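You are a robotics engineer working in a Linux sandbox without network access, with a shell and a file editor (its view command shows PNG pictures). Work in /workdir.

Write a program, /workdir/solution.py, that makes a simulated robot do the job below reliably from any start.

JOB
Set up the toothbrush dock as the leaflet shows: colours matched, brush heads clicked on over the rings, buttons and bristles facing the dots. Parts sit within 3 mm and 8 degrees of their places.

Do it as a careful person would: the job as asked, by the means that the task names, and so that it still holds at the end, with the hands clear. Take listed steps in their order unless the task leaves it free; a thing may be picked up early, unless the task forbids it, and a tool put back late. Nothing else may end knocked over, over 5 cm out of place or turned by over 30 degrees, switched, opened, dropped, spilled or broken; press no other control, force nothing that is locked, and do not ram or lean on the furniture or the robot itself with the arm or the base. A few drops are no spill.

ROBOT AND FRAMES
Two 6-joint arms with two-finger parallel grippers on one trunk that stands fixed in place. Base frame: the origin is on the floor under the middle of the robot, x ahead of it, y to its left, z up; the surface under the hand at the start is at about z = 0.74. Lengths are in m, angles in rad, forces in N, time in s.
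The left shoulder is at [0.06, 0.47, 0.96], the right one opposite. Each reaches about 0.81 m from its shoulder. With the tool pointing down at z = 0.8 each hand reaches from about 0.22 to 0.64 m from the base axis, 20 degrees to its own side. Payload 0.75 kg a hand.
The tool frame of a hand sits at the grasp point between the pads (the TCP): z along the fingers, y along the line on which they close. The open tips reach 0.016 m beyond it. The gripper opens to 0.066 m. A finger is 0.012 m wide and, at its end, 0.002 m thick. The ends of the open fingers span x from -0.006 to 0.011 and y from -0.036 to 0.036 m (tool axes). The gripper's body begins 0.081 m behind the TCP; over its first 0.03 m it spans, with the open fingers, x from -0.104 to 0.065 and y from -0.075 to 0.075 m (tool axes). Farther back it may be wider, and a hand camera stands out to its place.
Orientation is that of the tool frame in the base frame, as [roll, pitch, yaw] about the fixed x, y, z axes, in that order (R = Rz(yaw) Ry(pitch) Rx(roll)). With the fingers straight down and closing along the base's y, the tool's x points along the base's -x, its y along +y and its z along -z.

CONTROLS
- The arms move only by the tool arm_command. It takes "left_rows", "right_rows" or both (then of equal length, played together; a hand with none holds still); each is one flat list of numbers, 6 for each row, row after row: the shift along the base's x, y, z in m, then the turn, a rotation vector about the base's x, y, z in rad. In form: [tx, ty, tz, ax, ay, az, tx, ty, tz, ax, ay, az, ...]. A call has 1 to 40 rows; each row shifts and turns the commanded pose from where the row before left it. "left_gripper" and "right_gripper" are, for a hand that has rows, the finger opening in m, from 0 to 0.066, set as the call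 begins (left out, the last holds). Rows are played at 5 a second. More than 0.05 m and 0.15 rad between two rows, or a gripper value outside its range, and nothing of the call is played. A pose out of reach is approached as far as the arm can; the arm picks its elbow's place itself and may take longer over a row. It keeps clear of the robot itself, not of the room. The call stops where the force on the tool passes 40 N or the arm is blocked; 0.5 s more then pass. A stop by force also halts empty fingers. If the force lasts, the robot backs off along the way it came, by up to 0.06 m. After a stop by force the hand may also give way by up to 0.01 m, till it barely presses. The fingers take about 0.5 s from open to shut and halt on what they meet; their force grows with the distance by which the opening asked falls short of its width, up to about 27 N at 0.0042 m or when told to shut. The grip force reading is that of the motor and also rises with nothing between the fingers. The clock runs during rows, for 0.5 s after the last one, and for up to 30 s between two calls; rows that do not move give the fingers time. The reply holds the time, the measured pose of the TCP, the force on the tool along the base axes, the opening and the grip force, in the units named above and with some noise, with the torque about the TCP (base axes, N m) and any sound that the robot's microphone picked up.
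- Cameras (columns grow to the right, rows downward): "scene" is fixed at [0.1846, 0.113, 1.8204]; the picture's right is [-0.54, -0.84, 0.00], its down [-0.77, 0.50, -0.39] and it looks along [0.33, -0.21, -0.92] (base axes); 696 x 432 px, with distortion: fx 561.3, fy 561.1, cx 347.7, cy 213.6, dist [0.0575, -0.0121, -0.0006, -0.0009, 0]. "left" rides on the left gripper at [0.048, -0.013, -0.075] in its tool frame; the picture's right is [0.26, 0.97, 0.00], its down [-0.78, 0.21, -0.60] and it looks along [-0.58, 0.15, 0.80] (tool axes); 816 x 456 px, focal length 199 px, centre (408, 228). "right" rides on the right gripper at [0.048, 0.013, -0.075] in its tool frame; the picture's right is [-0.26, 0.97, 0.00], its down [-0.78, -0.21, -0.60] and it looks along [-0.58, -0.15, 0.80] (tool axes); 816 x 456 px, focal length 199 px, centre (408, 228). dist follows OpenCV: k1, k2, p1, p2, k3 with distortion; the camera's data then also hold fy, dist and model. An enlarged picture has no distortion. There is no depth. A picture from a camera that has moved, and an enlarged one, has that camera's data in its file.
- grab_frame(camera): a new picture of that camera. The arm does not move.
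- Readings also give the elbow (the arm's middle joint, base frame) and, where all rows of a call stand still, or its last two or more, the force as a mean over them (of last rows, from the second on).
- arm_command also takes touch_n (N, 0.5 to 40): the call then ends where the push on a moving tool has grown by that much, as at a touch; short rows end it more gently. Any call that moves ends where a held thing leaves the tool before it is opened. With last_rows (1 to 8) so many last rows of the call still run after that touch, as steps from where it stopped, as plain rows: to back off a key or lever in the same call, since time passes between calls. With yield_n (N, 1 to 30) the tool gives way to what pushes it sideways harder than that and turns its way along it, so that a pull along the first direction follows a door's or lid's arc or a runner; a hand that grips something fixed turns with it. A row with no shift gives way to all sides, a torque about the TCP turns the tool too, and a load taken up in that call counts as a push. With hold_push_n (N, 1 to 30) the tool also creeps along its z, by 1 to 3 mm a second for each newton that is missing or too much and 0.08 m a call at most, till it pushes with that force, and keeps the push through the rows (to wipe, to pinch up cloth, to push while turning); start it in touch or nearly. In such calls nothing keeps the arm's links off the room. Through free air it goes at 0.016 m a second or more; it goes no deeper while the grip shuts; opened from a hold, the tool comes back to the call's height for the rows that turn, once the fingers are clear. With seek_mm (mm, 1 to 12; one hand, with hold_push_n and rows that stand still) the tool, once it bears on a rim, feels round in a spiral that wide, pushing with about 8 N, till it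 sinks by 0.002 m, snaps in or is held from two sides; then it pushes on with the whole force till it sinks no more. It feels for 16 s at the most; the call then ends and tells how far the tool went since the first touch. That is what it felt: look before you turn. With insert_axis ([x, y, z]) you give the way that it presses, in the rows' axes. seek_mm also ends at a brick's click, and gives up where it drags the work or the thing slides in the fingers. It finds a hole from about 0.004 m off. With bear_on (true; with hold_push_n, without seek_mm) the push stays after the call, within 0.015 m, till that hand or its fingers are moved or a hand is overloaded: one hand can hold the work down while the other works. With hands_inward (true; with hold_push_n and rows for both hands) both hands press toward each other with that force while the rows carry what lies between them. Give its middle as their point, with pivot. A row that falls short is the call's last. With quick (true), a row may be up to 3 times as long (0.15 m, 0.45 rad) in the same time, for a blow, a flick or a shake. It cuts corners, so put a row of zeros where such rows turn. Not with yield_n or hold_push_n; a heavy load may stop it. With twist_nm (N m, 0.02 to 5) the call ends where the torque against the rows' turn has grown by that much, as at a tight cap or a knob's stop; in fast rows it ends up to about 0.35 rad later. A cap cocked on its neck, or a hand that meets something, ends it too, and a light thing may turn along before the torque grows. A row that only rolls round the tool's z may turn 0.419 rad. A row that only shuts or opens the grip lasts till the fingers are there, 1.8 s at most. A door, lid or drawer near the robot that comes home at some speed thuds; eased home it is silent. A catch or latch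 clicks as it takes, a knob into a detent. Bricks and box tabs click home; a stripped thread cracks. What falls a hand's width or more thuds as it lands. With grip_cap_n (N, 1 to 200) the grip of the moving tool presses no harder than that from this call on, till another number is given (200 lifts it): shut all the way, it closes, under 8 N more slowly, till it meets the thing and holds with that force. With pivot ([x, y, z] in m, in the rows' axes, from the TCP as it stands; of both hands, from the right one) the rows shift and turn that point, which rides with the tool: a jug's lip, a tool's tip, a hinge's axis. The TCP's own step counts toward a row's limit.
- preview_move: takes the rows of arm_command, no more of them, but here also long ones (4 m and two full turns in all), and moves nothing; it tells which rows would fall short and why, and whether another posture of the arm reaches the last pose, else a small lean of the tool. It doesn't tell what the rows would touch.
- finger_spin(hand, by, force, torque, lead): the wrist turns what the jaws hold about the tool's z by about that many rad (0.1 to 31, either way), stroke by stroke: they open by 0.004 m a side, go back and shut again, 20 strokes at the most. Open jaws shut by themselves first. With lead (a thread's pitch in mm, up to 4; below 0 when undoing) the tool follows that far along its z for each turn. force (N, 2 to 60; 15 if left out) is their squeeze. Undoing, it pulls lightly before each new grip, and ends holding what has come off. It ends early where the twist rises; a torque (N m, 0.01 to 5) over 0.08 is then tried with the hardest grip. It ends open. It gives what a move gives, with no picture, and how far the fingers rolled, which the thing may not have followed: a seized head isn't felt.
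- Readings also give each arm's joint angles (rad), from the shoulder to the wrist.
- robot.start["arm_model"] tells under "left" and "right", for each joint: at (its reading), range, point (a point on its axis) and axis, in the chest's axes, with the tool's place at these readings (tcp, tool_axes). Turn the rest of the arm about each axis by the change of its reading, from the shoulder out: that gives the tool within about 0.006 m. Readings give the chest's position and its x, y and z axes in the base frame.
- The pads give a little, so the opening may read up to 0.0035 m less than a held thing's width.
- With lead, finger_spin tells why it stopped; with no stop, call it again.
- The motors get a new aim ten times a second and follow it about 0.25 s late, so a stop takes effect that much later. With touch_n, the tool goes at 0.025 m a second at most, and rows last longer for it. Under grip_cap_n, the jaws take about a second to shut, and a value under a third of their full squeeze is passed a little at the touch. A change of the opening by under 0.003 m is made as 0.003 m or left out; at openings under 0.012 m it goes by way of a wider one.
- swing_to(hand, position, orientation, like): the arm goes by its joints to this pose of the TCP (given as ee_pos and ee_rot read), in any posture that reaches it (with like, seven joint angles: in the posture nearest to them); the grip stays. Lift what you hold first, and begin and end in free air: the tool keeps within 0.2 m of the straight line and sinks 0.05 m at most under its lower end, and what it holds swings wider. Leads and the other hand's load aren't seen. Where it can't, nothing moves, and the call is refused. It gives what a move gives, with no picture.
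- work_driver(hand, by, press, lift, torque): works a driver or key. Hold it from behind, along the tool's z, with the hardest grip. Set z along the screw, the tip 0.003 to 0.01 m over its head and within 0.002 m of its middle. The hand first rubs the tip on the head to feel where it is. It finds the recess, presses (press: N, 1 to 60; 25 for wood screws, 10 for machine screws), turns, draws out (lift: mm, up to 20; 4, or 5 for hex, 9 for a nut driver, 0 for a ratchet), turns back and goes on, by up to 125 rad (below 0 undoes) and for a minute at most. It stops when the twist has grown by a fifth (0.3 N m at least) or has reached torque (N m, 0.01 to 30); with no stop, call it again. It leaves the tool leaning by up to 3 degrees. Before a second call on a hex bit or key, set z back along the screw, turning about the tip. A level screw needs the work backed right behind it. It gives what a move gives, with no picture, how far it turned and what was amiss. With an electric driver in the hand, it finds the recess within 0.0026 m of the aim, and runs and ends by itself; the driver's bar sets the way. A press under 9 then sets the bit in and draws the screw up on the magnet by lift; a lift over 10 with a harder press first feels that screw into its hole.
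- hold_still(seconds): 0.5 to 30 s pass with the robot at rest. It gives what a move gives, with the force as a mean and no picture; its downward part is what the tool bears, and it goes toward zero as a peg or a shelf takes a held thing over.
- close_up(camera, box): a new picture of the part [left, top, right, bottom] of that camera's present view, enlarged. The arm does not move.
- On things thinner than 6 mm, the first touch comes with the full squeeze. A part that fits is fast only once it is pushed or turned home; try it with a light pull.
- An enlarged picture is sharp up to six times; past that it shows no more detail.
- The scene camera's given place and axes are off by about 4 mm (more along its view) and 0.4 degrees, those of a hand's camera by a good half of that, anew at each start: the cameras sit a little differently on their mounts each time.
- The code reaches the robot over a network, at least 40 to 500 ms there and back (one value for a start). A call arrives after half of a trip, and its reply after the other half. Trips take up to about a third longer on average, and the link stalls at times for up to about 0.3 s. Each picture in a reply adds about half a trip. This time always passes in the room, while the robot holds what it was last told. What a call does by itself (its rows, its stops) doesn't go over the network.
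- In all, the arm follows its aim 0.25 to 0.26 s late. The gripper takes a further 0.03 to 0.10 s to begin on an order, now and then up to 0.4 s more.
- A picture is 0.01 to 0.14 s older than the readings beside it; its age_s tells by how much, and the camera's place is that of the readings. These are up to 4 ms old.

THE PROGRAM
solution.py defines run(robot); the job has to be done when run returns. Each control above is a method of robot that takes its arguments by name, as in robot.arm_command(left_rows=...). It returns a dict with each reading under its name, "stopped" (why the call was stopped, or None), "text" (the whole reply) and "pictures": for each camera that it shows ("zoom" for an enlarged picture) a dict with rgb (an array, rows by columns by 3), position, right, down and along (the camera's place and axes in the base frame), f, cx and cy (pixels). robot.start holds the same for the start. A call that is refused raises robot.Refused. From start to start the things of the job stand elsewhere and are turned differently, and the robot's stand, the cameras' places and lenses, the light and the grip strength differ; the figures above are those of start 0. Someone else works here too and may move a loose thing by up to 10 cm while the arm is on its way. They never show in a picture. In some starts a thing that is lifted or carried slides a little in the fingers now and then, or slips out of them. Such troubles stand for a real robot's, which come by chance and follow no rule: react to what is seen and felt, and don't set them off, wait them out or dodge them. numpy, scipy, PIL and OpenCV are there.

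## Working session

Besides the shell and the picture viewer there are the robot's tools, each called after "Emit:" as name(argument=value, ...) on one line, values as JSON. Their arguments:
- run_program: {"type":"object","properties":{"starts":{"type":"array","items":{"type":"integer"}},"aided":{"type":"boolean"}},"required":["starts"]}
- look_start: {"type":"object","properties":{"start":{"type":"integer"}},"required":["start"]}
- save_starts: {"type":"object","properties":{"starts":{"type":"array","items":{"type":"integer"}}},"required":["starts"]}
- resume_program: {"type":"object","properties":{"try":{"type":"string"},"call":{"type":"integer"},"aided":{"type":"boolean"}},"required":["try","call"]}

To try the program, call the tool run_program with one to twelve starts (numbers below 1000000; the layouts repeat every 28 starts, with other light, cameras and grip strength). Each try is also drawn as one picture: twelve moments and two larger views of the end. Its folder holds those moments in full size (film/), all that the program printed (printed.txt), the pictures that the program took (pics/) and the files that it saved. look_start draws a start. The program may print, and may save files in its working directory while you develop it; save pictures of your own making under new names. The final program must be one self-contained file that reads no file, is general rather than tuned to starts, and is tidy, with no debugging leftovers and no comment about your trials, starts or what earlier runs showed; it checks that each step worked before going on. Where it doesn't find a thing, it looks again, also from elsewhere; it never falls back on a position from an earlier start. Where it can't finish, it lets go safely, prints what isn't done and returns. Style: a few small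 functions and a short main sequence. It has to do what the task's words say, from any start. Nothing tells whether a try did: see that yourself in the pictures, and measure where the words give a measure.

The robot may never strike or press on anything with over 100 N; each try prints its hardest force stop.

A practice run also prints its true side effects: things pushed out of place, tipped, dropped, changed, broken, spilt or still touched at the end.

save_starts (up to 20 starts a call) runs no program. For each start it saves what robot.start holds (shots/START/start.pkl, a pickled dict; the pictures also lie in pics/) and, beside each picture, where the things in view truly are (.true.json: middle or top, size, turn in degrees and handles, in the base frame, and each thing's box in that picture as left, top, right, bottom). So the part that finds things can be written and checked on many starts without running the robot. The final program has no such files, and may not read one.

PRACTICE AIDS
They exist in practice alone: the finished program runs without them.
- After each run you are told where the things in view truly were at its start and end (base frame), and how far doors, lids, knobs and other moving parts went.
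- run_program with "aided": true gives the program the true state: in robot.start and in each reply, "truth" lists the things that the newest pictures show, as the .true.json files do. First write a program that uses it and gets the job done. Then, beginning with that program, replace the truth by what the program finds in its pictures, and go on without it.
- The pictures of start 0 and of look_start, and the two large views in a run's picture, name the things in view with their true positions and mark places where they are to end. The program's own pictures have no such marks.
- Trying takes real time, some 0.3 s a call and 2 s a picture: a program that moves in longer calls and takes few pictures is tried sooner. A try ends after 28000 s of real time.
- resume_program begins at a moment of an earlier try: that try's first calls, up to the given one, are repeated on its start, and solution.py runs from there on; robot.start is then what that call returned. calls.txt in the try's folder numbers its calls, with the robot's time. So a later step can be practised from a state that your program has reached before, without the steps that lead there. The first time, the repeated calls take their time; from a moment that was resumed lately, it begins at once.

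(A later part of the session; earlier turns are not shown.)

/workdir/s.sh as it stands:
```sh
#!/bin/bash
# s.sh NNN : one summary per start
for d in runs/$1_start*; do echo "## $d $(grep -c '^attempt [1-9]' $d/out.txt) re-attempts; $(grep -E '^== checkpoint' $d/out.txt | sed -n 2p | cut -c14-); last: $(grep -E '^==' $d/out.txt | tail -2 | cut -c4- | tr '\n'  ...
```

Emit:
run_program(starts=[36,45,49,51,56,44])

```text
start 36: the program ran to its end; ended at 1159 s after 785 calls; force stops 0; side effects: none; picture: runs/031_start36/film.png
truly, at the start (base frame, m): toothbrush dock middle [0.495, 0.061, 0.761], turned 3.0 degrees; teal toothbrush handle middle [0.458, 0.301, 0.82], turned -86.0 degrees; teal marker ring middle [0.384, -0.39, 0.749], turned -178.0 degrees; pink toothbrush handle middle [0.536, 0.196, 0.82], turned -86.0 degrees; pink marker ring middle [0.312, -0.385, 0.744], turned 7.0 degrees; blue toothbrush handle middle [0.466, 0.191, 0.82], turned -86.0 degrees; blue marker ring middle [0.529, -0.236, 0.744], turned 110.0 degrees; yellow toothbrush handle middle [0.528, 0.306, 0.82], turned -86.0 degrees; yellow marker ring middle [0.428, -0.431, 0.749], turned 37.0 degrees; rinse beaker middle [0.569, -0.407, 0.786], turned -47.0 degrees; sand timer middle [0.429, 0.258, 0.785], turned 30.0 degrees; brush head middle [0.472, -0.305, 0.785], turned -91.0 degrees; brush head middle [0.471, -0.349, 0.785], turned -91.0 degrees; brush head middle [0.471, -0.393, 0.785], turned -91.0 degrees; brush head middle [0.47, -0.437, 0.785], turned -91.0 degrees; brush head tray middle [0.468, -0.371, 0.749], turned -91.0 degrees
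truly, at the end (base frame, m): toothbrush dock middle [0.467, 0.023, 0.761], turned 8.0 degrees; teal toothbrush handle middle [0.381, 0.018, 0.837], turned 6.0 degrees; teal marker ring middle [0.381, 0.018, 0.891], turned -38.0 degrees; pink toothbrush handle middle [0.424, 0.024, 0.837], turned 8.0 degrees; pink marker ring middle [0.424, 0.024, 0.891], turned -60.0 degrees; blue toothbrush handle middle [0.468, 0.03, 0.837], turned 7.0 degrees; blue marker ring middle [0.468, 0.03, 0.891], turned -165.0 degrees; yellow toothbrush handle middle [0.511, 0.035, 0.837], turned 7.0 degrees; yellow marker ring middle [0.511, 0.035, 0.891], turned 18.0 degrees; rinse beaker middle [0.576, 0.038, 0.803], turned -11.0 degrees; sand timer middle [0.341, 0.013, 0.802], turned -39.0 degrees; brush head middle [0.512, 0.033, 0.935], turned 8.0 degrees; brush head middle [0.468, 0.028, 0.935], turned 12.0 degrees; brush head middle [0.424, 0.022, 0.935], turned 3.0 degrees; brush head middle [0.381, 0.016, 0.939], turned 8.0 degrees; brush head tray middle [0.468, -0.369, 0.749], turned -91.0 degrees

start 45: the program ran to its end; ended at 1133 s after 829 calls; force stops 0; side effects: none; picture: runs/031_start45/film.png
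truly, at the start (base frame, m): toothbrush dock middle [0.454, -0.063, 0.761], turned -175.0 degrees; teal toothbrush handle middle [0.455, 0.254, 0.82], turned -105.0 degrees; teal marker ring middle [0.522, -0.424, 0.749], turned -84.0 degrees; pink toothbrush handle middle [0.494, 0.129, 0.82], turned -105.0 degrees; pink marker ring middle [0.503, -0.5, 0.744], turned 128.0 degrees; blue toothbrush handle middle [0.426, 0.147, 0.82], turned -105.0 degrees; blue marker ring middle [0.363, -0.318, 0.749], turned 158.0 degrees; yellow toothbrush handle middle [0.523, 0.235, 0.82], turned -105.0 degrees; yellow marker ring middle [0.306, -0.244, 0.744], turned -90.0 degrees; rinse beaker middle [0.631, -0.355, 0.781], turned -100.0 degrees; sand timer middle [0.412, 0.298, 0.785], turned 10.0 degrees; brush head middle [0.468, -0.299, 0.785], turned -90.0 degrees; brush head middle [0.468, -0.343, 0.785], turned -90.0 degrees; brush head middle [0.468, -0.387, 0.785], turned -90.0 degrees; brush head middle [0.468, -0.431, 0.785], turned -90.0 degrees; handle tray middle [0.436, 0.202, 0.748], turned -105.0 degrees
truly, at the end (base frame, m): toothbrush dock middle [0.428, -0.105, 0.761], turned -176.0 degrees; teal toothbrush handle middle [0.514, -0.105, 0.837], turned -176.0 degrees; teal marker ring middle [0.513, -0.105, 0.891], turned -154.0 degrees; pink toothbrush handle middle [0.47, -0.108, 0.837], turned -176.0 degrees; pink marker ring middle [0.47, -0.108, 0.891], turned 87.0 degrees; blue toothbrush handle middle [0.426, -0.111, 0.837], turned -176.0 degrees; blue marker ring middle [0.426, -0.112, 0.891], turned 89.0 degrees; yellow toothbrush handle middle [0.382, -0.115, 0.837], turned -176.0 degrees; yellow marker ring middle [0.382, -0.115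, 0.891], turned 56.0 degrees; rinse beaker middle [0.318, -0.112, 0.803], turned 177.0 degrees; sand timer middle [0.554, -0.102, 0.802], turned 148.0 degrees; brush head middle [0.382, -0.112, 0.935], turned -179.0 degrees; brush head middle [0.426, -0.109, 0.935], turned -175.0 degrees; brush head middle [0.47, -0.106, 0.935], turned -176.0 degrees; brush head middle [0.514, -0.103, 0.935], turned -175.0 degrees; brush head tray middle [0.465, -0.364, 0.749], turned -89.0 degrees

start 49: the program ran to its end; ended at 1346 s after 945 calls; force stops 0; side effects: none; picture: runs/031_start49/film.png
truly, at the start (base frame, m): toothbrush dock middle [0.473, 0.147, 0.761], turned 109.0 degrees; teal toothbrush handle middle [0.457, 0.511, 0.82], turned -85.0 degrees; teal marker ring middle [0.382, -0.3, 0.744], turned 128.0 degrees; pink toothbrush handle middle [0.537, 0.408, 0.82], turned -85.0 degrees; pink marker ring middle [0.533, -0.241, 0.749], turned -34.0 degrees; blue toothbrush handle middle [0.467, 0.402, 0.82], turned -85.0 degrees; blue marker ring middle [0.493, -0.037, 0.744], turned 11.0 degrees; yellow toothbrush handle middle [0.527, 0.518, 0.82], turned -85.0 degrees; yellow marker ring middle [0.301, -0.106, 0.744], turned -100.0 degrees; rinse beaker middle [0.545, -0.165, 0.786], turned -90.0 degrees; sand timer middle [0.482, 0.601, 0.78], turned -92.0 degrees; brush head middle [0.468, -0.099, 0.785], turned -90.0 degrees; brush head middle [0.468, -0.143, 0.785], turned -90.0 degrees; brush head middle [0.468, -0.187, 0.785], turned -90.0 degrees; brush head middle [0.468, -0.231, 0.785], turned -90.0 degrees; brush head tray middle [0.465, -0.165, 0.749], turned -90.0 degrees
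truly, at the end (base frame, m): toothbrush dock middle [0.473, 0.147, 0.761], turned 109.0 degrees; teal toothbrush handle middle [0.495, 0.064, 0.837], turned 109.0 degrees; teal marker ring middle [0.495, 0.064, 0.891], turned 45.0 degrees; pink toothbrush handle middle [0.481, 0.105, 0.837], turned 109.0 degrees; pink marker ring middle [0.48, 0.105, 0.891], turned -76.0 degrees; blue toothbrush handle middle [0.467, 0.147, 0.837], turned 109.0 degrees; blue marker ring middle [0.467, 0.146, 0.891], turned -30.0 degrees; yellow toothbrush handle middle [0.452, 0.189, 0.837], turned 109.0 degrees; yellow marker ring middle [0.452, 0.189, 0.891], turned -70.0 degrees; rinse beaker middle [0.438, 0.251, 0.803], turned -145.0 degrees; sand timer middle [0.508, 0.026, 0.802], turned -31.0 degrees; brush head middle [0.454, 0.189, 0.935], turned 107.0 degrees; brush head middle [0.469, 0.148, 0.935], turned 108.0 degrees; brush head middle [0.483, 0.106, 0.935], turned 109.0 degrees; brush head middle [0.497, 0.065, 0.935], turned 112.0 degrees; handle tray middle [0.457, 0.456, 0.748], turned -85.0 degrees

start 51: the program ran to its end; ended at 1777 s after 993 calls; force stops 2, the hardest at 51 N; side effects: none; picture: runs/031_start51/film.png
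truly, at the start (base frame, m): toothbrush dock middle [0.439, -0.116, 0.761], turned -80.0 degrees; teal toothbrush handle middle [0.454, 0.282, 0.82], turned -92.0 degrees; teal marker ring middle [0.363, -0.393, 0.749], turned 130.0 degrees; pink toothbrush handle middle [0.521, 0.17, 0.82], turned -92.0 degrees; pink marker ring middle [0.301, -0.363, 0.744], turned 38.0 degrees; blue toothbrush handle middle [0.451, 0.172, 0.82], turned -92.0 degrees; blue marker ring middle [0.363, -0.323, 0.749], turned 71.0 degrees; yellow toothbrush handle middle [0.524, 0.28, 0.82], turned -92.0 degrees; yellow marker ring middle [0.427, -0.442, 0.749], turned 149.0 degrees; rinse beaker middle [0.739, -0.386, 0.781], turned 176.0 degrees; sand timer middle [0.533, 0.082, 0.78], turned 16.0 degrees; brush head middle [0.468, -0.349, 0.785], turned -90.0 degrees; brush head middle [0.468, -0.393, 0.785], turned -90.0 degrees; brush head middle [0.468, -0.437, 0.785], turned -90.0 degrees; brush head middle [0.468, -0.481, 0.785], turned -90.0 degrees; blue pyjama top middle [0.643, 0.529, 0.776], its own corners (two of the hem, then the upper outer ends) [[0.564, 0.525, 0.745], [0.636, 0.533, 0.745], [0.692, 0.431, 0.745], [0.588, 0.606, 0.745]], the middle of its top edge [0.727, 0.506, 0.749], 20% lying open
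truly, at the end (base frame, m): toothbrush dock middle [0.44, -0.116, 0.761], turned -80.0 degrees; teal toothbrush handle middle [0.43, -0.03, 0.837], turned -81.0 degrees; pink toothbrush handle middle [0.438, -0.073, 0.837], turned -80.0 degrees; pink marker ring middle [0.437, -0.073, 0.891], turned -45.0 degrees; blue toothbrush handle middle [0.446, -0.117, 0.837], turned -79.0 degrees; blue marker ring middle [0.446, -0.117, 0.891], turned 1.0 degrees; yellow toothbrush handle middle [0.454, -0.16, 0.837], turned -79.0 degrees; yellow marker ring middle [0.454, -0.16, 0.891], turned -141.0 degrees; rinse beaker middle [0.46, -0.224, 0.803], turned -26.0 degrees; sand timer middle [0.423, 0.009, 0.802], turned 12.0 degrees; brush head middle [0.452, -0.16, 0.936], turned -77.0 degrees; brush head middle [0.444, -0.117, 0.935], turned -75.0 degrees; brush head middle [0.436, -0.074, 0.935], turned -78.0 degrees; brush head middle [0.428, -0.03, 0.935], turned -80.0 degrees; brush head tray middle [0.47, -0.428, 0.749], turned -91.0 degrees; handle tray middle [0.448, 0.227, 0.748], turned -92.0 degrees

start 56: the program ran to its end; ended at 1328 s after 871 calls; force stops 0; side effects: none; picture: runs/031_start56/film.png
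truly, at the start (base frame, m): toothbrush dock middle [0.525, -0.069, 0.761], turned 63.0 degrees; teal toothbrush handle middle [0.511, 0.287, 0.82], turned -87.0 degrees; teal marker ring middle [0.523, -0.503, 0.744], turned -129.0 degrees; pink toothbrush handle middle [0.587, 0.181, 0.82], turned -87.0 degrees; pink marker ring middle [0.394, -0.352, 0.749], turned 96.0 degrees; blue toothbrush handle middle [0.517, 0.177, 0.82], turned -87.0 degrees; blue marker ring middle [0.421, -0.321, 0.749], turned -9.0 degrees; yellow toothbrush handle middle [0.581, 0.291, 0.82], turned -87.0 degrees; yellow marker ring middle [0.353, -0.233, 0.744], turned -122.0 degrees; rinse beaker middle [0.604, -0.337, 0.786], turned 3.0 degrees; sand timer middle [0.687, 0.368, 0.78], turned 67.0 degrees; brush head middle [0.51, -0.3, 0.785], turned -90.0 degrees; brush head middle [0.51, -0.344, 0.785], turned -90.0 degrees; brush head middle [0.51, -0.388, 0.785], turned -90.0 degrees; brush head middle [0.51, -0.432, 0.785], turned -90.0 degrees; brush head tray middle [0.507, -0.366, 0.749], turned -90.0 degrees
truly, at the end (base frame, m): toothbrush dock middle [0.525, -0.069, 0.761], turned 63.0 degrees; teal toothbrush handle middle [0.481, -0.144, 0.837], turned 62.0 degrees; teal marker ring middle [0.481, -0.144, 0.891], turned 174.0 degrees; pink toothbrush handle middle [0.501, -0.104, 0.837], turned 65.0 degrees; pink marker ring middle [0.501, -0.104, 0.891], turned 141.0 degrees; blue toothbrush handle middle [0.52, -0.065, 0.837], turned 64.0 degrees; blue marker ring middle [0.52, -0.065, 0.891], turned 114.0 degrees; yellow toothbrush handle middle [0.54, -0.026, 0.837], turned 64.0 degrees; yellow marker ring middle [0.54, -0.026, 0.891], turned 115.0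 degrees; rinse beaker middle [0.575, 0.028, 0.803], turned -24.0 degrees; sand timer middle [0.463, -0.179, 0.802], turned 67.0 degrees; brush head middle [0.542, -0.027, 0.935], turned 62.0 degrees; brush head middle [0.522, -0.066, 0.935], turned 61.0 degrees; brush head middle [0.502, -0.105, 0.936], turned 63.0 degrees; brush head middle [0.483, -0.144, 0.935], turned 63.0 degrees; brush head tray middle [0.507, -0.367, 0.749], turned -90.0 degrees

start 44: the program ran to its end; ended at 1143 s after 775 calls; force stops 0; side effects: none; picture: runs/031_start44/film.png
truly, at the start (base frame, m): toothbrush dock middle [0.547, -0.097, 0.761], turned -56.0 degrees; teal toothbrush handle middle [0.52, 0.27, 0.82], turned -90.0 degrees; teal marker ring middle [0.341, -0.404, 0.744], turned -37.0 degrees; pink toothbrush handle middle [0.59, 0.16, 0.82], turned -90.0 degrees; blue toothbrush handle middle [0.52, 0.16, 0.82], turned -90.0 degrees; blue marker ring middle [0.384, -0.173, 0.744], turned 16.0 degrees; yellow toothbrush handle middle [0.59, 0.27, 0.82], turned -90.0 degrees; yellow marker ring middle [0.679, -0.506, 0.744], turned -123.0 degrees; rinse beaker middle [0.602, -0.346, 0.786], turned 9.0 degrees; sand timer middle [0.361, 0.179, 0.78], turned -28.0 degrees; brush head middle [0.514, -0.348, 0.785], turned -89.0 degrees; brush head middle [0.514, -0.392, 0.785], turned -89.0 degrees; brush head middle [0.515, -0.436, 0.785], turned -89.0 degrees; brush head middle [0.516, -0.48, 0.785], turned -89.0 degrees; brush head tray middle [0.512, -0.414, 0.749], turned -89.0 degrees; handle tray middle [0.515, 0.215, 0.748], turned -90.0 degrees
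truly, at the end (base frame, m): toothbrush dock middle [0.547, -0.097, 0.761], turned -56.0 degrees; teal toothbrush handle middle [0.503, -0.023, 0.837], turned -56.0 degrees; teal marker ring middle [0.503, -0.022, 0.891], turned -113.0 degrees; pink toothbrush handle middle [0.528, -0.059, 0.837], turned -55.0 degrees; pink marker ring middle [0.528, -0.059, 0.891], turned 55.0 degrees; blue toothbrush handle middle [0.553, -0.095, 0.837], turned -56.0 degrees; blue marker ring middle [0.553, -0.095, 0.891], turned 104.0 degrees; yellow toothbrush handle middle [0.578, -0.132, 0.837], turned -55.0 degrees; yellow marker ring middle [0.578, -0.131, 0.891], turned -89.0 degrees; rinse beaker middle [0.61, -0.187, 0.803], turned 46.0 degrees; sand timer middle [0.481, 0.01, 0.802], turned 79.0 degrees; brush head middle [0.576, -0.133, 0.935], turned -53.0 degrees; brush head middle [0.551, -0.096, 0.935], turned -53.0 degrees; brush head middle [0.526, -0.06, 0.935], turned -53.0 degrees; brush head middle [0.502, -0.024, 0.935], turned -53.0 degrees; brush head tray middle [0.514, -0.416, 0.749], turned -89.0 degrees
```

```bash
cd /workdir && ./s.sh 031 2>&1 | head -120; wc -l src/*.py
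```

```text
## runs/031_start36 2 re-attempts;  116 survey 288; last: checkpoint 784 timer 1699 END  The dock is set up. 
      1 >> drag 1000.0277777777778 5.8658661897510695 left [46.  6. 22.] [-32.9  19.    0. ] lean 30
      1 >> drag 59.85906834549196 4.152903562670435 left [-86.   6.  22.] [  0.1 -62.    0. ] lean 15
## runs/031_start44 1 re-attempts;  127 survey 343; last: checkpoint 774 beaker 1625 END  The dock is set up. 
## runs/031_start45 2 re-attempts;  105 survey 241; last: checkpoint 828 beaker 1651 END  The dock is set up. 
      1 >> drag 53.28116542718135 3.946590294461524 right [-86.   6.  22.] [-26.1 -45.    0. ] lean 30
## runs/031_start49 3 re-attempts;  110 survey 271; last: checkpoint 944 timer 1943 END  The dock is set up. 
      4 !! LOST the blue ring is not where it was
      1 !! RETRY the fingers did not get round the blue ring
      1 !! RETRY the tray's rim is in the way
## runs/031_start51 3 re-attempts;  159 survey 470; last: checkpoint 992 beaker 2290 END  The dock is set up. 
      1 !! LOST the teal ring is not where it was
      5 !! RETRY the fingers did not close on the blue ring
      1   !! c530 right ['stops so far: 1, the hardest at 43 N', 'stopped in row 1 (right hand): the force on the tool passed its limit at
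      1 !! RETRY stopped in row 1 (right hand): the force on the tool passed its limit at 43 N (the readings are from after the stop); the
      1   !! c531 right ['stops so far: 1, the hardest at 43 N'] None
      1   !! c533 right ['stops so far: 1, the hardest at 43 N'] None
      1   !! c535 right ['stops so far: 1, the hardest at 43 N'] None
      1   !! c537 right ['stops so far: 1, the hardest at 43 N'] None
## runs/031_start56 4 re-attempts;  94 survey 238; last: checkpoint 870 timer 1897 END  The dock is set up. 
   73 src/a_geom.py
  138 src/b_shape.py
  226 src/c_parts.py
  195 src/d_view.py
  173 src/e_arm.py
   77 src/f_world.py
  167 src/g_plan.py
   89 src/h_move.py
  234 src/i_find.py
  335 src/j_work.py
   87 src/k_dock.py
   36 src/z_main.py
 1830 total
```

```bash
cd /workdir && cat src/j_work.py src/k_dock.py src/z_main.py
```

```text
# ---------------------------------------------------------------- picking

def refind(world, arm, part, reach):
    """Measures a part again in a close-up before the fingers close on it."""
    view = world.look(arm, apply(part.T, part.shape.points(reach * MM / 2)))
    T, found = track(view, part, reach, spread_of(4, 3, 0.02, 0.03) if tilt_of(part.T) < 0.2 else spread_of(4, 3, 0.05, 0.05))
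    if found < 0.4:
        raise Lost(part)
    if part.keyed and found < 0.7:
        turned, lead = best_of(view, part.shape, rolls(T), spread_of(4, 3, 0.02, 0.3))
        if lead > 25 and norm(gap(T, turned)[3:]) > 30 * DEG:
            part.put(turned)
            raise Retry("the " + part.name + " faces another way")
    part.put(T)


def check_rims(world, move):
    """Measures again a tray whose rim is close to the fingers' way, and gives up the grasp if it has become too tight."""
    def free(tray):
        return clearance(*spheres(move.arm, move.part.T @ move.grasp, hand_balls(move.take_opening)), [(tray.shape, tray.T)])

    for tray in world.trays:
        if tray.T is not None and free(tray) < 0.008:
            T, found = track(world.look(move.arm), tray, 9, spread_of(4, 4, 0.003, 0.01))
            print("rim %.1f" % (free(tray) * 1e3))
            tray.put(T if found > 0.45 else tray.T)
            print("rim now %.1f" % (free(tray) * 1e3))
            if free(tray) < (2.5 - len(move.part.failed)) * MM:
                raise Retry("the tray's rim is in the way")


def reach_for(world, move):
    """Brings the open fingers round a part, looking again and again on the way."""
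    arm, part = move.arm, move.part
    for back in (0.11, BACK_OFF):
        stop = part.T @ move.grasp @ pose(-UP * back)
        if back == BACK_OFF or (strain(arm, stop) < 3 and room(world, arm, stop, hand_balls(OPEN)) > 0.015):
            travel(world, arm, stop, move.take_opening)
            refind(world, arm, part, 12)
    check_rims(world, move)
    for back in (0.02, 0):
        arm.glide(part.T @ move.grasp @ pose(-UP * back), 0.008)
        refind(world, arm, part, 5)
    for _ in range(5):
        miss = gap(arm.T, part.T @ move.grasp)[:3]
        print("pick miss", miss * 1e3)
        if norm(miss) < 1.3 * MM:
            return
        arm.glide(shifted(arm.T, 0.7 * miss), 0.005, touching=miss[2] < -3 * MM)
    if norm(miss) > 3 * MM:
        raise Retry("the fingers did not get round the " + part.name)


def pick(world, move):
    """Closes the fingers on a part and lifts it."""
    arm, part = move.arm, move.part
    part.failed.append(move.grasp)
    make_way(world, arm)
    reach_for(world, move)
    arm.grip(0, part.squeeze)
    print("width", arm.width * 1e3, move.width * 1e3)
    if not -4.5 * MM < arm.width - move.width < 2 * MM:
        arm.grip(move.take_opening)
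        raise Retry("the fingers did not close on the " + part.name)
    part.failed.pop()
    arm.load = part
    part.put(shifted(part.T, -arm.T[:3, 1] * apply(inv(arm.T) @ part.T, UP * move.grasp[2, 3])[1]), arm)
    if not on_shaft(world, part):
        arm.glide(shifted(arm.T, UP * LIFT), 0.006)
    check_load(world, arm)


def check_load(world, arm):
    """Measures how the part now sits in the fingers, where it may have slid down or swung. Returns whether it has."""
    part, before, pads = arm.load, arm.load.T, arm.T @ pose((3.5 * MM, 0, 9 * MM))
    slides = [shifted(before, -UP * drop) for drop in np.arange(0, min(0.8 * part.shape.middle[2], 0.035), 0.008)]
    swings = [pads @ pose(turn=(0, swing * DEG, 0)) @ inv(pads) @ T for T in slides[::2] for swing in range(-100, 101, 10)]
    for others, spread in ((slides, spread_of(3, 3, 0.04, 0.03)), (swings, spread_of(5, 5, 0.1, 0.1))):
        view = world.look(arm, np.concatenate([apply(T, part.shape.points(5 * MM)) for T in others]))
        T, found = track(view, part, 4, spread, others[1:])
        if found > 0.45:
            part.put(T, arm)
            break
    step = gap(before, part.T)
    return norm(step[:3]) > 5 * MM or norm(step[3:]) > 6 * DEG


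def check_turn(world, arm):
    """Measures in a close-up of its bristles how far a head has rolled in the fingers."""
    part = arm.load
    points = part.shape.points(3 * MM)
    view = world.look(arm, apply(part.T, points[points[:, 2] > 0.054]))
    view.blockers = []
    turned = [part.T @ pose(turn=UP * turn * DEG) for turn in range(-16, 17, 2)]
    found = [support(view, part.shape, fit(view, part.shape, T, spread_of(1, 1, 0.004, 1e-4), COARSE[1:]))[0] for T in turned]
    part.put(turned[gaussian_filter1d(np.array(found, float), 1).argmax()], arm)
    print("turn", np.array(found))
    note(view, part, part.T, 0, 0, 0, 0, 0)


# ---------------------------------------------------------------- placing

def on_shaft(world, part):
    """Whether this is a head that sits on a shaft, so that lifting it would take the handle along."""
    steps = [gap(seat.T, part.T) for seat in world.seats if part.kind == "head" and part in seat.parts and seat.base.carrier]
    return any(norm(step[:2]) < 6 * MM and step[2] < 13 * MM for step in steps)


def offset(move):
    """Shift and turn of the carried part from its goal."""
    return gap(move.goal, move.part.T)


def check_base(world, arm, base, near):
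    """Measures again a handle, or the dock near a pose, unless it is out of sight. A handle keeps the dock's turn."""
    if base is None:
        return
    close = apply(near, np.r_[np.eye(3), -np.eye(3)] * 0.055) if base is world.dock else apply(base.T, base.shape.points(5 * MM))
    for around in (close, None):
        view = world.look(arm, around)
        T, found = track(view, base, 9, spread_of(4, 4, 0.015, 0.02))
        in_sight = len(view.outline(base.shape, T)[0]) > 25
        if in_sight and found > 0.42:
            return base.put(T @ upright(0 * UP, (yaw_of(world.dock.T) - yaw_of(T)) * (base is not world.dock)), base.carrier)
    if in_sight:
        raise Lost(base)


def sight(world, move):
    """Measures the carried part and its base from one place."""
    if check_load(world, move.arm):
        raise Retry("the " + move.part.name + " has slid in the fingers")
    check_base(world, move.arm, move.seat.base, move.goal)


def steer(move, height, aside=0, touching=False):
    """Brings the carried part to a height over its goal, and most of the way to it sideways."""
    miss = UP * height + aside - offset(move)[:3]
    move.arm.glide(shifted(move.arm.T, miss * [0.7, 0.7, 1]), 0.005, touching=touching)
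    print("  h %.1f" % (height * 1e3), offset(move) * 1e3, move.arm.reply[move.arm.side + "_wrist_force"])


def lower(move, start, aside):
    """Lowers the carried part in short steps until it bears on something, lining it up just over the entry."""
    entry, stride = move.seat.entry, 3.2 * MM
    heights = entry + 1.5 * MM - stride * np.arange(-8, 12)
    for height in heights[(heights < start - MM) & (heights > (-4.5 if move.seat.base else -12) * MM)]:
        for _ in range(5 if move.seat.base and entry < height < entry + stride else 1):
            if offset(move)[2] < min(height, entry - 1.5 * MM):
                break
            steer(move, height, aside, touching=height < entry)
            if norm((offset(move)[:3] - aside)[:2]) < 0.7 * MM:
                break
        if height < entry and offset(move)[2] > height + 4.5 * MM:
            return


def insert(world, move):
    """Carries the part over its seat and lowers it in, feeling round where it catches on a rim."""
    arm, part, seat = move.arm, move.part, move.seat
    travel(world, arm, shifted(move.goal, UP * (seat.depth + 0.02)) @ inv(part.place))
    if part.kind == "head":
        check_load(world, arm)
        check_turn(world, arm)
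    sight(world, move)
    height = seat.depth + 0.006
    for attempt in range(9):
        arm.glide(shifted(move.goal, UP * (height + 0.005)) @ inv(part.place), 0.006)
        aside = 0.5 * MM * (attempt // 2) * np.array([np.cos(2.4 * attempt), np.sin(2.4 * attempt), 0])
        steer(move, height, aside)
        sight(world, move)
        lower(move, height, aside)
        sight(world, move)
        print("attempt", attempt, part.name, offset(move) * 1e3)
        if offset(move)[2] < 5.3 * MM or on_shaft(world, part):
            return
        height = max(offset(move)[2], seat.entry) + 0.005
        arm.glide(shifted(arm.T, UP * (height - offset(move)[2])), 0.005)
    raise Retry("the " + part.name + " does not go in")


def press(move):
    """Pushes a head home, straight and ever harder, until it snaps."""
    arm, part = move.arm, move.part
    q, bias = arm.joints(shifted(move.goal, UP * 3 * MM) @ inv(part.place)), np.zeros(6)
    with suppress(Retry):
        for force in np.arange(10, 47, 3):
            if arm.snapped:
                return
            arm.send([arm.aim_for(q - arm.offset, arm.yielding(part.T[:3, 3], -UP * force) + bias)] * 2)
            print("  F", force, offset(move) * 1e3, arm.reply[arm.side + "_wrist_force"])
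            miss = gap(part.T, move.goal) * [1, 1, 0, 1, 1, 1]
            bias += 0.5 * np.linalg.solve(jacobian(arm.shoulder, arm.q, part.place[:3, 3]), miss)


def click_on(world, move):
    """Sets a head on its shaft and presses it on. Returns whether it was heard to snap or is seen to be home."""
    arm = move.arm
    arm.snapped = False
    if not on_shaft(world, move.part):
        insert(world, move)
    for _ in range(2):
        press(move)
        if arm.snapped:
            return True
        arm.relax()
        sight(world, move)
    return offset(move)[2] < 1.2 * MM


def let_go(arm, opening):
    """Eases off, opens the fingers and backs away along them."""
    arm.relax()
    if arm.load:
        arm.load.put(arm.load.T)
        arm.load = None
    arm.grip(opening)
    arm.glide(arm.T @ pose(-UP * BACK_OFF), 0.008)


def check_seat(world, move):
    """Looks whether the part that was let go has stayed where it belongs."""
    part, seat = move.part, move.seat
    part.put(move.goal, seat.base)
    with suppress(Lost):
        check_base(world, move.arm, seat.base, move.goal)
    T, found = track(world.look(move.arm, apply(part.T, part.shape.points(6 * MM))), part, 6, spread_of(3, 3, 0.04, 0.05))
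    miss = gap(move.goal, T)
    print("placed", part.name, seat.name, "%.2f" % found, miss * 1e3)
    part.put(T)
    if found < 0.35:
        raise Lost(part)
    if seat.base is not None and (norm(miss[:3]) > 3 * MM or norm(miss[3:5 + part.keyed]) > 7 * DEG):
        raise Retry("the " + part.name + " does not sit right")


def place(world, move):
    """Seats the carried part, or stands it on a spot. A head counts as seated by its click."""
    arm, part, seat = move.arm, move.part, move.seat
    clicks = part.kind == "head" and seat.base is not None
    if not clicks:
        insert(world, move)
    elif click_on(world, move):
        seat.part = part
    let_go(arm, move.leave_opening)
    with suppress(Retry if seat.part else ()):
        check_seat(world, move)
    if clicks and not seat.part:
        raise Retry("the head did not click on")
    if seat.base is not None:
        seat.fill(part, move.goal)


def set_down(world, arm):
    """Lays or stands what a hand holds on a free spot, in whatever way it can, and lets go."""
    part, tools = arm.load, []
    for spot in world.free_spots(part):
        for R in downward(bearing(arm, spot.T[:3, 3]), LEANS):
            T = pose(turn=R) @ part.place
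            foot = np.r_[apply(T, part.shape.middle)[:2], apply(T, part.shape.points())[:, 2].min() - MM]
            tools.append(pose(spot.T[:3, 3] - foot, R))
    tools = np.array(tools)
    free = np.minimum(room(world, arm, tools, hand_balls(arm.width + 0.016)) + 0.01, room(world, arm, shifted(tools, UP * 0.012), hand_and_load(arm)))
    tilt = np.arccos(np.abs((tools @ part.place)[:, 2, 2]))
    goal = tools[(strain(arm, tools) + 400 * np.maximum(0.012 - free, 0) + 5 * np.sin(2 * tilt)).argmin()]
    travel(world, arm, shifted(goal, UP * 0.03))
    arm.glide(goal, 0.005)
    world.lost[part] = part.T
    let_go(arm, arm.width + 0.016)


def carry(world, seat):
    """Takes a part to a seat, or to a free spot on the way there. Returns whether the seat is filled."""
    if seat.part is None and not any(arm.load for arm in world.arms):
        move = plan(world, seat, [part for part in seat.parts if part.carrier is None])
        print(">>", seat.name, move.arm.side, "%.1f" % move.cost, move.seat.name, move.grasp[:3, 3] * 1e3, "lean %.0f" % (np.arccos(-move.grasp[2, 2]) / DEG))
        if move.cost >= NO_WAY:
            raise Lost(move.part)
        pick(world, move)
    for arm in world.arms:
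        if arm.load:
            move = plan(world, seat, [arm.load])
            print("  >", "%.1f" % move.cost, move.seat.name)
            place(world, move) if move.cost < NO_WAY else set_down(world, arm)
    return seat.part is not None


# ---------------------------------------------------------------- troubles

def relocate(world, thing, last):
    """Finds a thing that was last seen at a pose: first in a seat close by, else anywhere."""
    for arm in world.arms:
        park(world, arm)
    world.high = max([HIGH] + [apply(part.T, part.shape.points())[:, 2].max() + 0.015 for part in world.things
                               if thing is world.dock and not isinstance(part.carrier, Arm)])
    places = [seat.T for seat in world.seats if thing in seat.parts and seat.part is None and seat.T is not None] or [last]
    thing.put(next((T for T in places if norm((T - last)[:2, 3]) < 0.02), None))
    if thing.T is not None:
        confirm(world, thing)
    search(world, [thing], last[:3, 3])


def recover(world):
    """Finds out what the hands still hold, lifts it clear, and looks for what has moved or fallen."""
    for arm in world.arms:
        if arm.load:
            part = arm.load
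            with suppress(Retry):
                arm.grip(0, part.squeeze)
            if arm.width < 4 * MM:
                part.put(part.T)
                arm.load, world.lost[part] = None, part.T
            if room(world, arm, arm.T, hand_and_load(arm)) < 0.015 and not (arm.load and on_shaft(world, part)):
                arm.glide(shifted(arm.T, UP * 0.04), 0.006)
    for thing, last in list(world.lost.items()):
        relocate(world, thing, last)
        del world.lost[thing]


def persist(world, action, *details):
    """Repeats an action until it reports success, with a recovery before each new try."""
    for _ in range(14):
        try:
            recover(world)
            if action(world, *details):
                return
        except Lost as trouble:
            print("!! LOST", trouble)
            thing = trouble.thing if trouble.thing.carrier is None else world.dock
            world.lost[thing] = thing.T
        except Retry as trouble:
            print("!! RETRY", trouble)
    raise Failure("too many tries")


# ---------------------------------------------------------------- bringing the dock within reach

GYRATION = 0.1


def end_cost(world, T):
    """What it would cost to fill the far one of the end seats, with the dock at T and the brushes on it."""
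    brushes, now = Thing("brushes", brushes_shape()), world.dock.T
    brushes.put(T)
    world.stands.append(brushes)
    world.dock.put(T)
    seat = max(world.steps[-1], key=lambda seat: seat.T[0, 3])
    part = seat.parts[0]
    cost = min(rate(world, arm, part, Grasps(part), shifted(seat.T, UP * 4 * MM), seat.depth + HOVER)[0].min() for arm in world.arms)
    world.dock.put(now)
    world.stands.pop()
    return cost


def dragged(world, socket, direction, home):
    """Where the dock gets when a socket is drawn along, until it is in the way of something or far enough from home."""
    outline = np.array([(x, y, 8) for x in range(-140, 141, 14) for y in (-36, 36)]) * MM

    def excess(T):
        free = clearance(apply(T, outline), np.full(len(outline), 8 * MM), world.obstacles(skip=world.dock))
        return np.array([norm(gap(home, T)[:3]) / 0.036, norm(gap(home, T)[3:]) / (20 * DEG), 2 - free / 0.012])

    T = world.dock.T
    limit = np.maximum(excess(T) + 0.01, 1)
    while True:
        swing = np.cross(UP, (T @ socket.place)[:3, 3] - T[:3, 3]) / GYRATION
        shift = np.linalg.solve(np.eye(3) + np.outer(swing, swing), 2 * MM * direction)
        ahead = moved(T, np.r_[shift, UP * (swing @ shift) / GYRATION])
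        if (excess(ahead) > limit).any():
            return T
        T = ahead


def drags(world, home):
    """Yields the ways to drag the dock: cost, arm, socket, grasp, and how far to draw."""
    for x in SOCKETS.values():
        socket = Part("socket", stand_shape(17, 15, 11, 19), (), [(13, 39, 8, (0, 15, 30, 150, 165, 180, 195, 210, 330, 345), 0)])
        socket.put(world.dock.T @ pose((x * MM, 6 * MM, DOCK_FLOOR)), world.dock)
        grasps = Grasps(socket)
        takes = {arm: rate(world, arm, socket, grasps, socket.T, 0)[0] + grasps.costs for arm in world.arms}
        for angle in np.arange(90, 271, 30) * DEG:
            T = dragged(world, socket, about(2, angle)[:, 0], home)
            way, gain = gap(socket.T, T @ socket.place)[:3], end_cost(world, T)
            for arm, take in takes.items():
                costs = take + strain(arm, shifted(socket.T, way) @ grasps.poses)
                yield gain + 0.2 * costs.min(), arm, socket, grasps.poses.reshape(-1, 4, 4)[costs.argmin()], way


def pull(arm, way):
    """Moves the tool along a way against whatever holds it back."""
    start, bias = arm.T, 0
    for done in np.arange(1, 25) * 0.008:
        q = arm.joints(shifted(start, unit(way) * min(done, norm(way))))
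        arm.send([arm.aim_for(q - arm.offset, bias)])
        bias += 0.4 * (q - arm.q)
        print("  pull", gap(start, arm.T) * 1e3, arm.reply[arm.side + "_wrist_force"], arm.width)
        if gap(start, arm.T)[:3] @ unit(way) > norm(way) - 3 * MM:
            return


def bring_near(world):
    """Draws the empty dock a little way over the table if its far seat would be hard to reach. Returns whether it can stay."""
    dock, now = world.dock, end_cost(world, world.dock.T)
    if now < 7:
        return True
    cost, arm, socket, grasp, way = min(drags(world, world.home), key=lambda drag: drag[0])
    print(">> drag", now, cost, arm.side, socket.place[:3, 3] * 1e3, way * 1e3, "lean %.0f" % (np.arccos(-grasp[2, 2]) / DEG))
    if cost > min(now - 3, 100):
        return True
    make_way(world, arm)
    travel(world, arm, socket.T @ grasp @ pose(-UP * BACK_OFF), 0.05)
    check_base(world, arm, dock, socket.T)
    for _ in range(2):
        arm.glide(socket.T @ grasp, 0.008)
    arm.grip(0)
    with suppress(Retry):
        if abs(arm.width - 0.032) < 6 * MM:
            pull(arm, way)
    world.lost[dock] = dock.T
    let_go(arm, 0.05)


# ---------------------------------------------------------------- the job

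def assemble(world):
    """Fills the seats step by step as the leaflet has them, in each step the far ones first."""
    for step in world.steps:
        for seat in sorted(step, key=lambda seat: -norm(seat.T[:3, 3] - world.arms[1].shoulder)):
            persist(world, carry, seat)


def withdraw(world):
    """Puts down whatever is still held and takes the hands clear."""
    for arm in world.arms:
        with suppress(Retry):
            if arm.load and on_shaft(world, arm.load):
                let_go(arm, 0.028)
            elif arm.load:
                set_down(world, arm)
    for arm in world.arms:
        with suppress(Retry):
            park(world, arm)


def run(robot):
    world = World(robot)
    try:
        persist(world, calibrate)
        persist(world, survey)
        persist(world, bring_near)
        assemble(world)
    except Failure as failure:
        print("Stopped:", failure)
    withdraw(world)
    missing = [seat.name for seat in world.seats if seat.part is None]
    print("Not in place: " + ", ".join(missing) if missing else "The dock is set up.")
```

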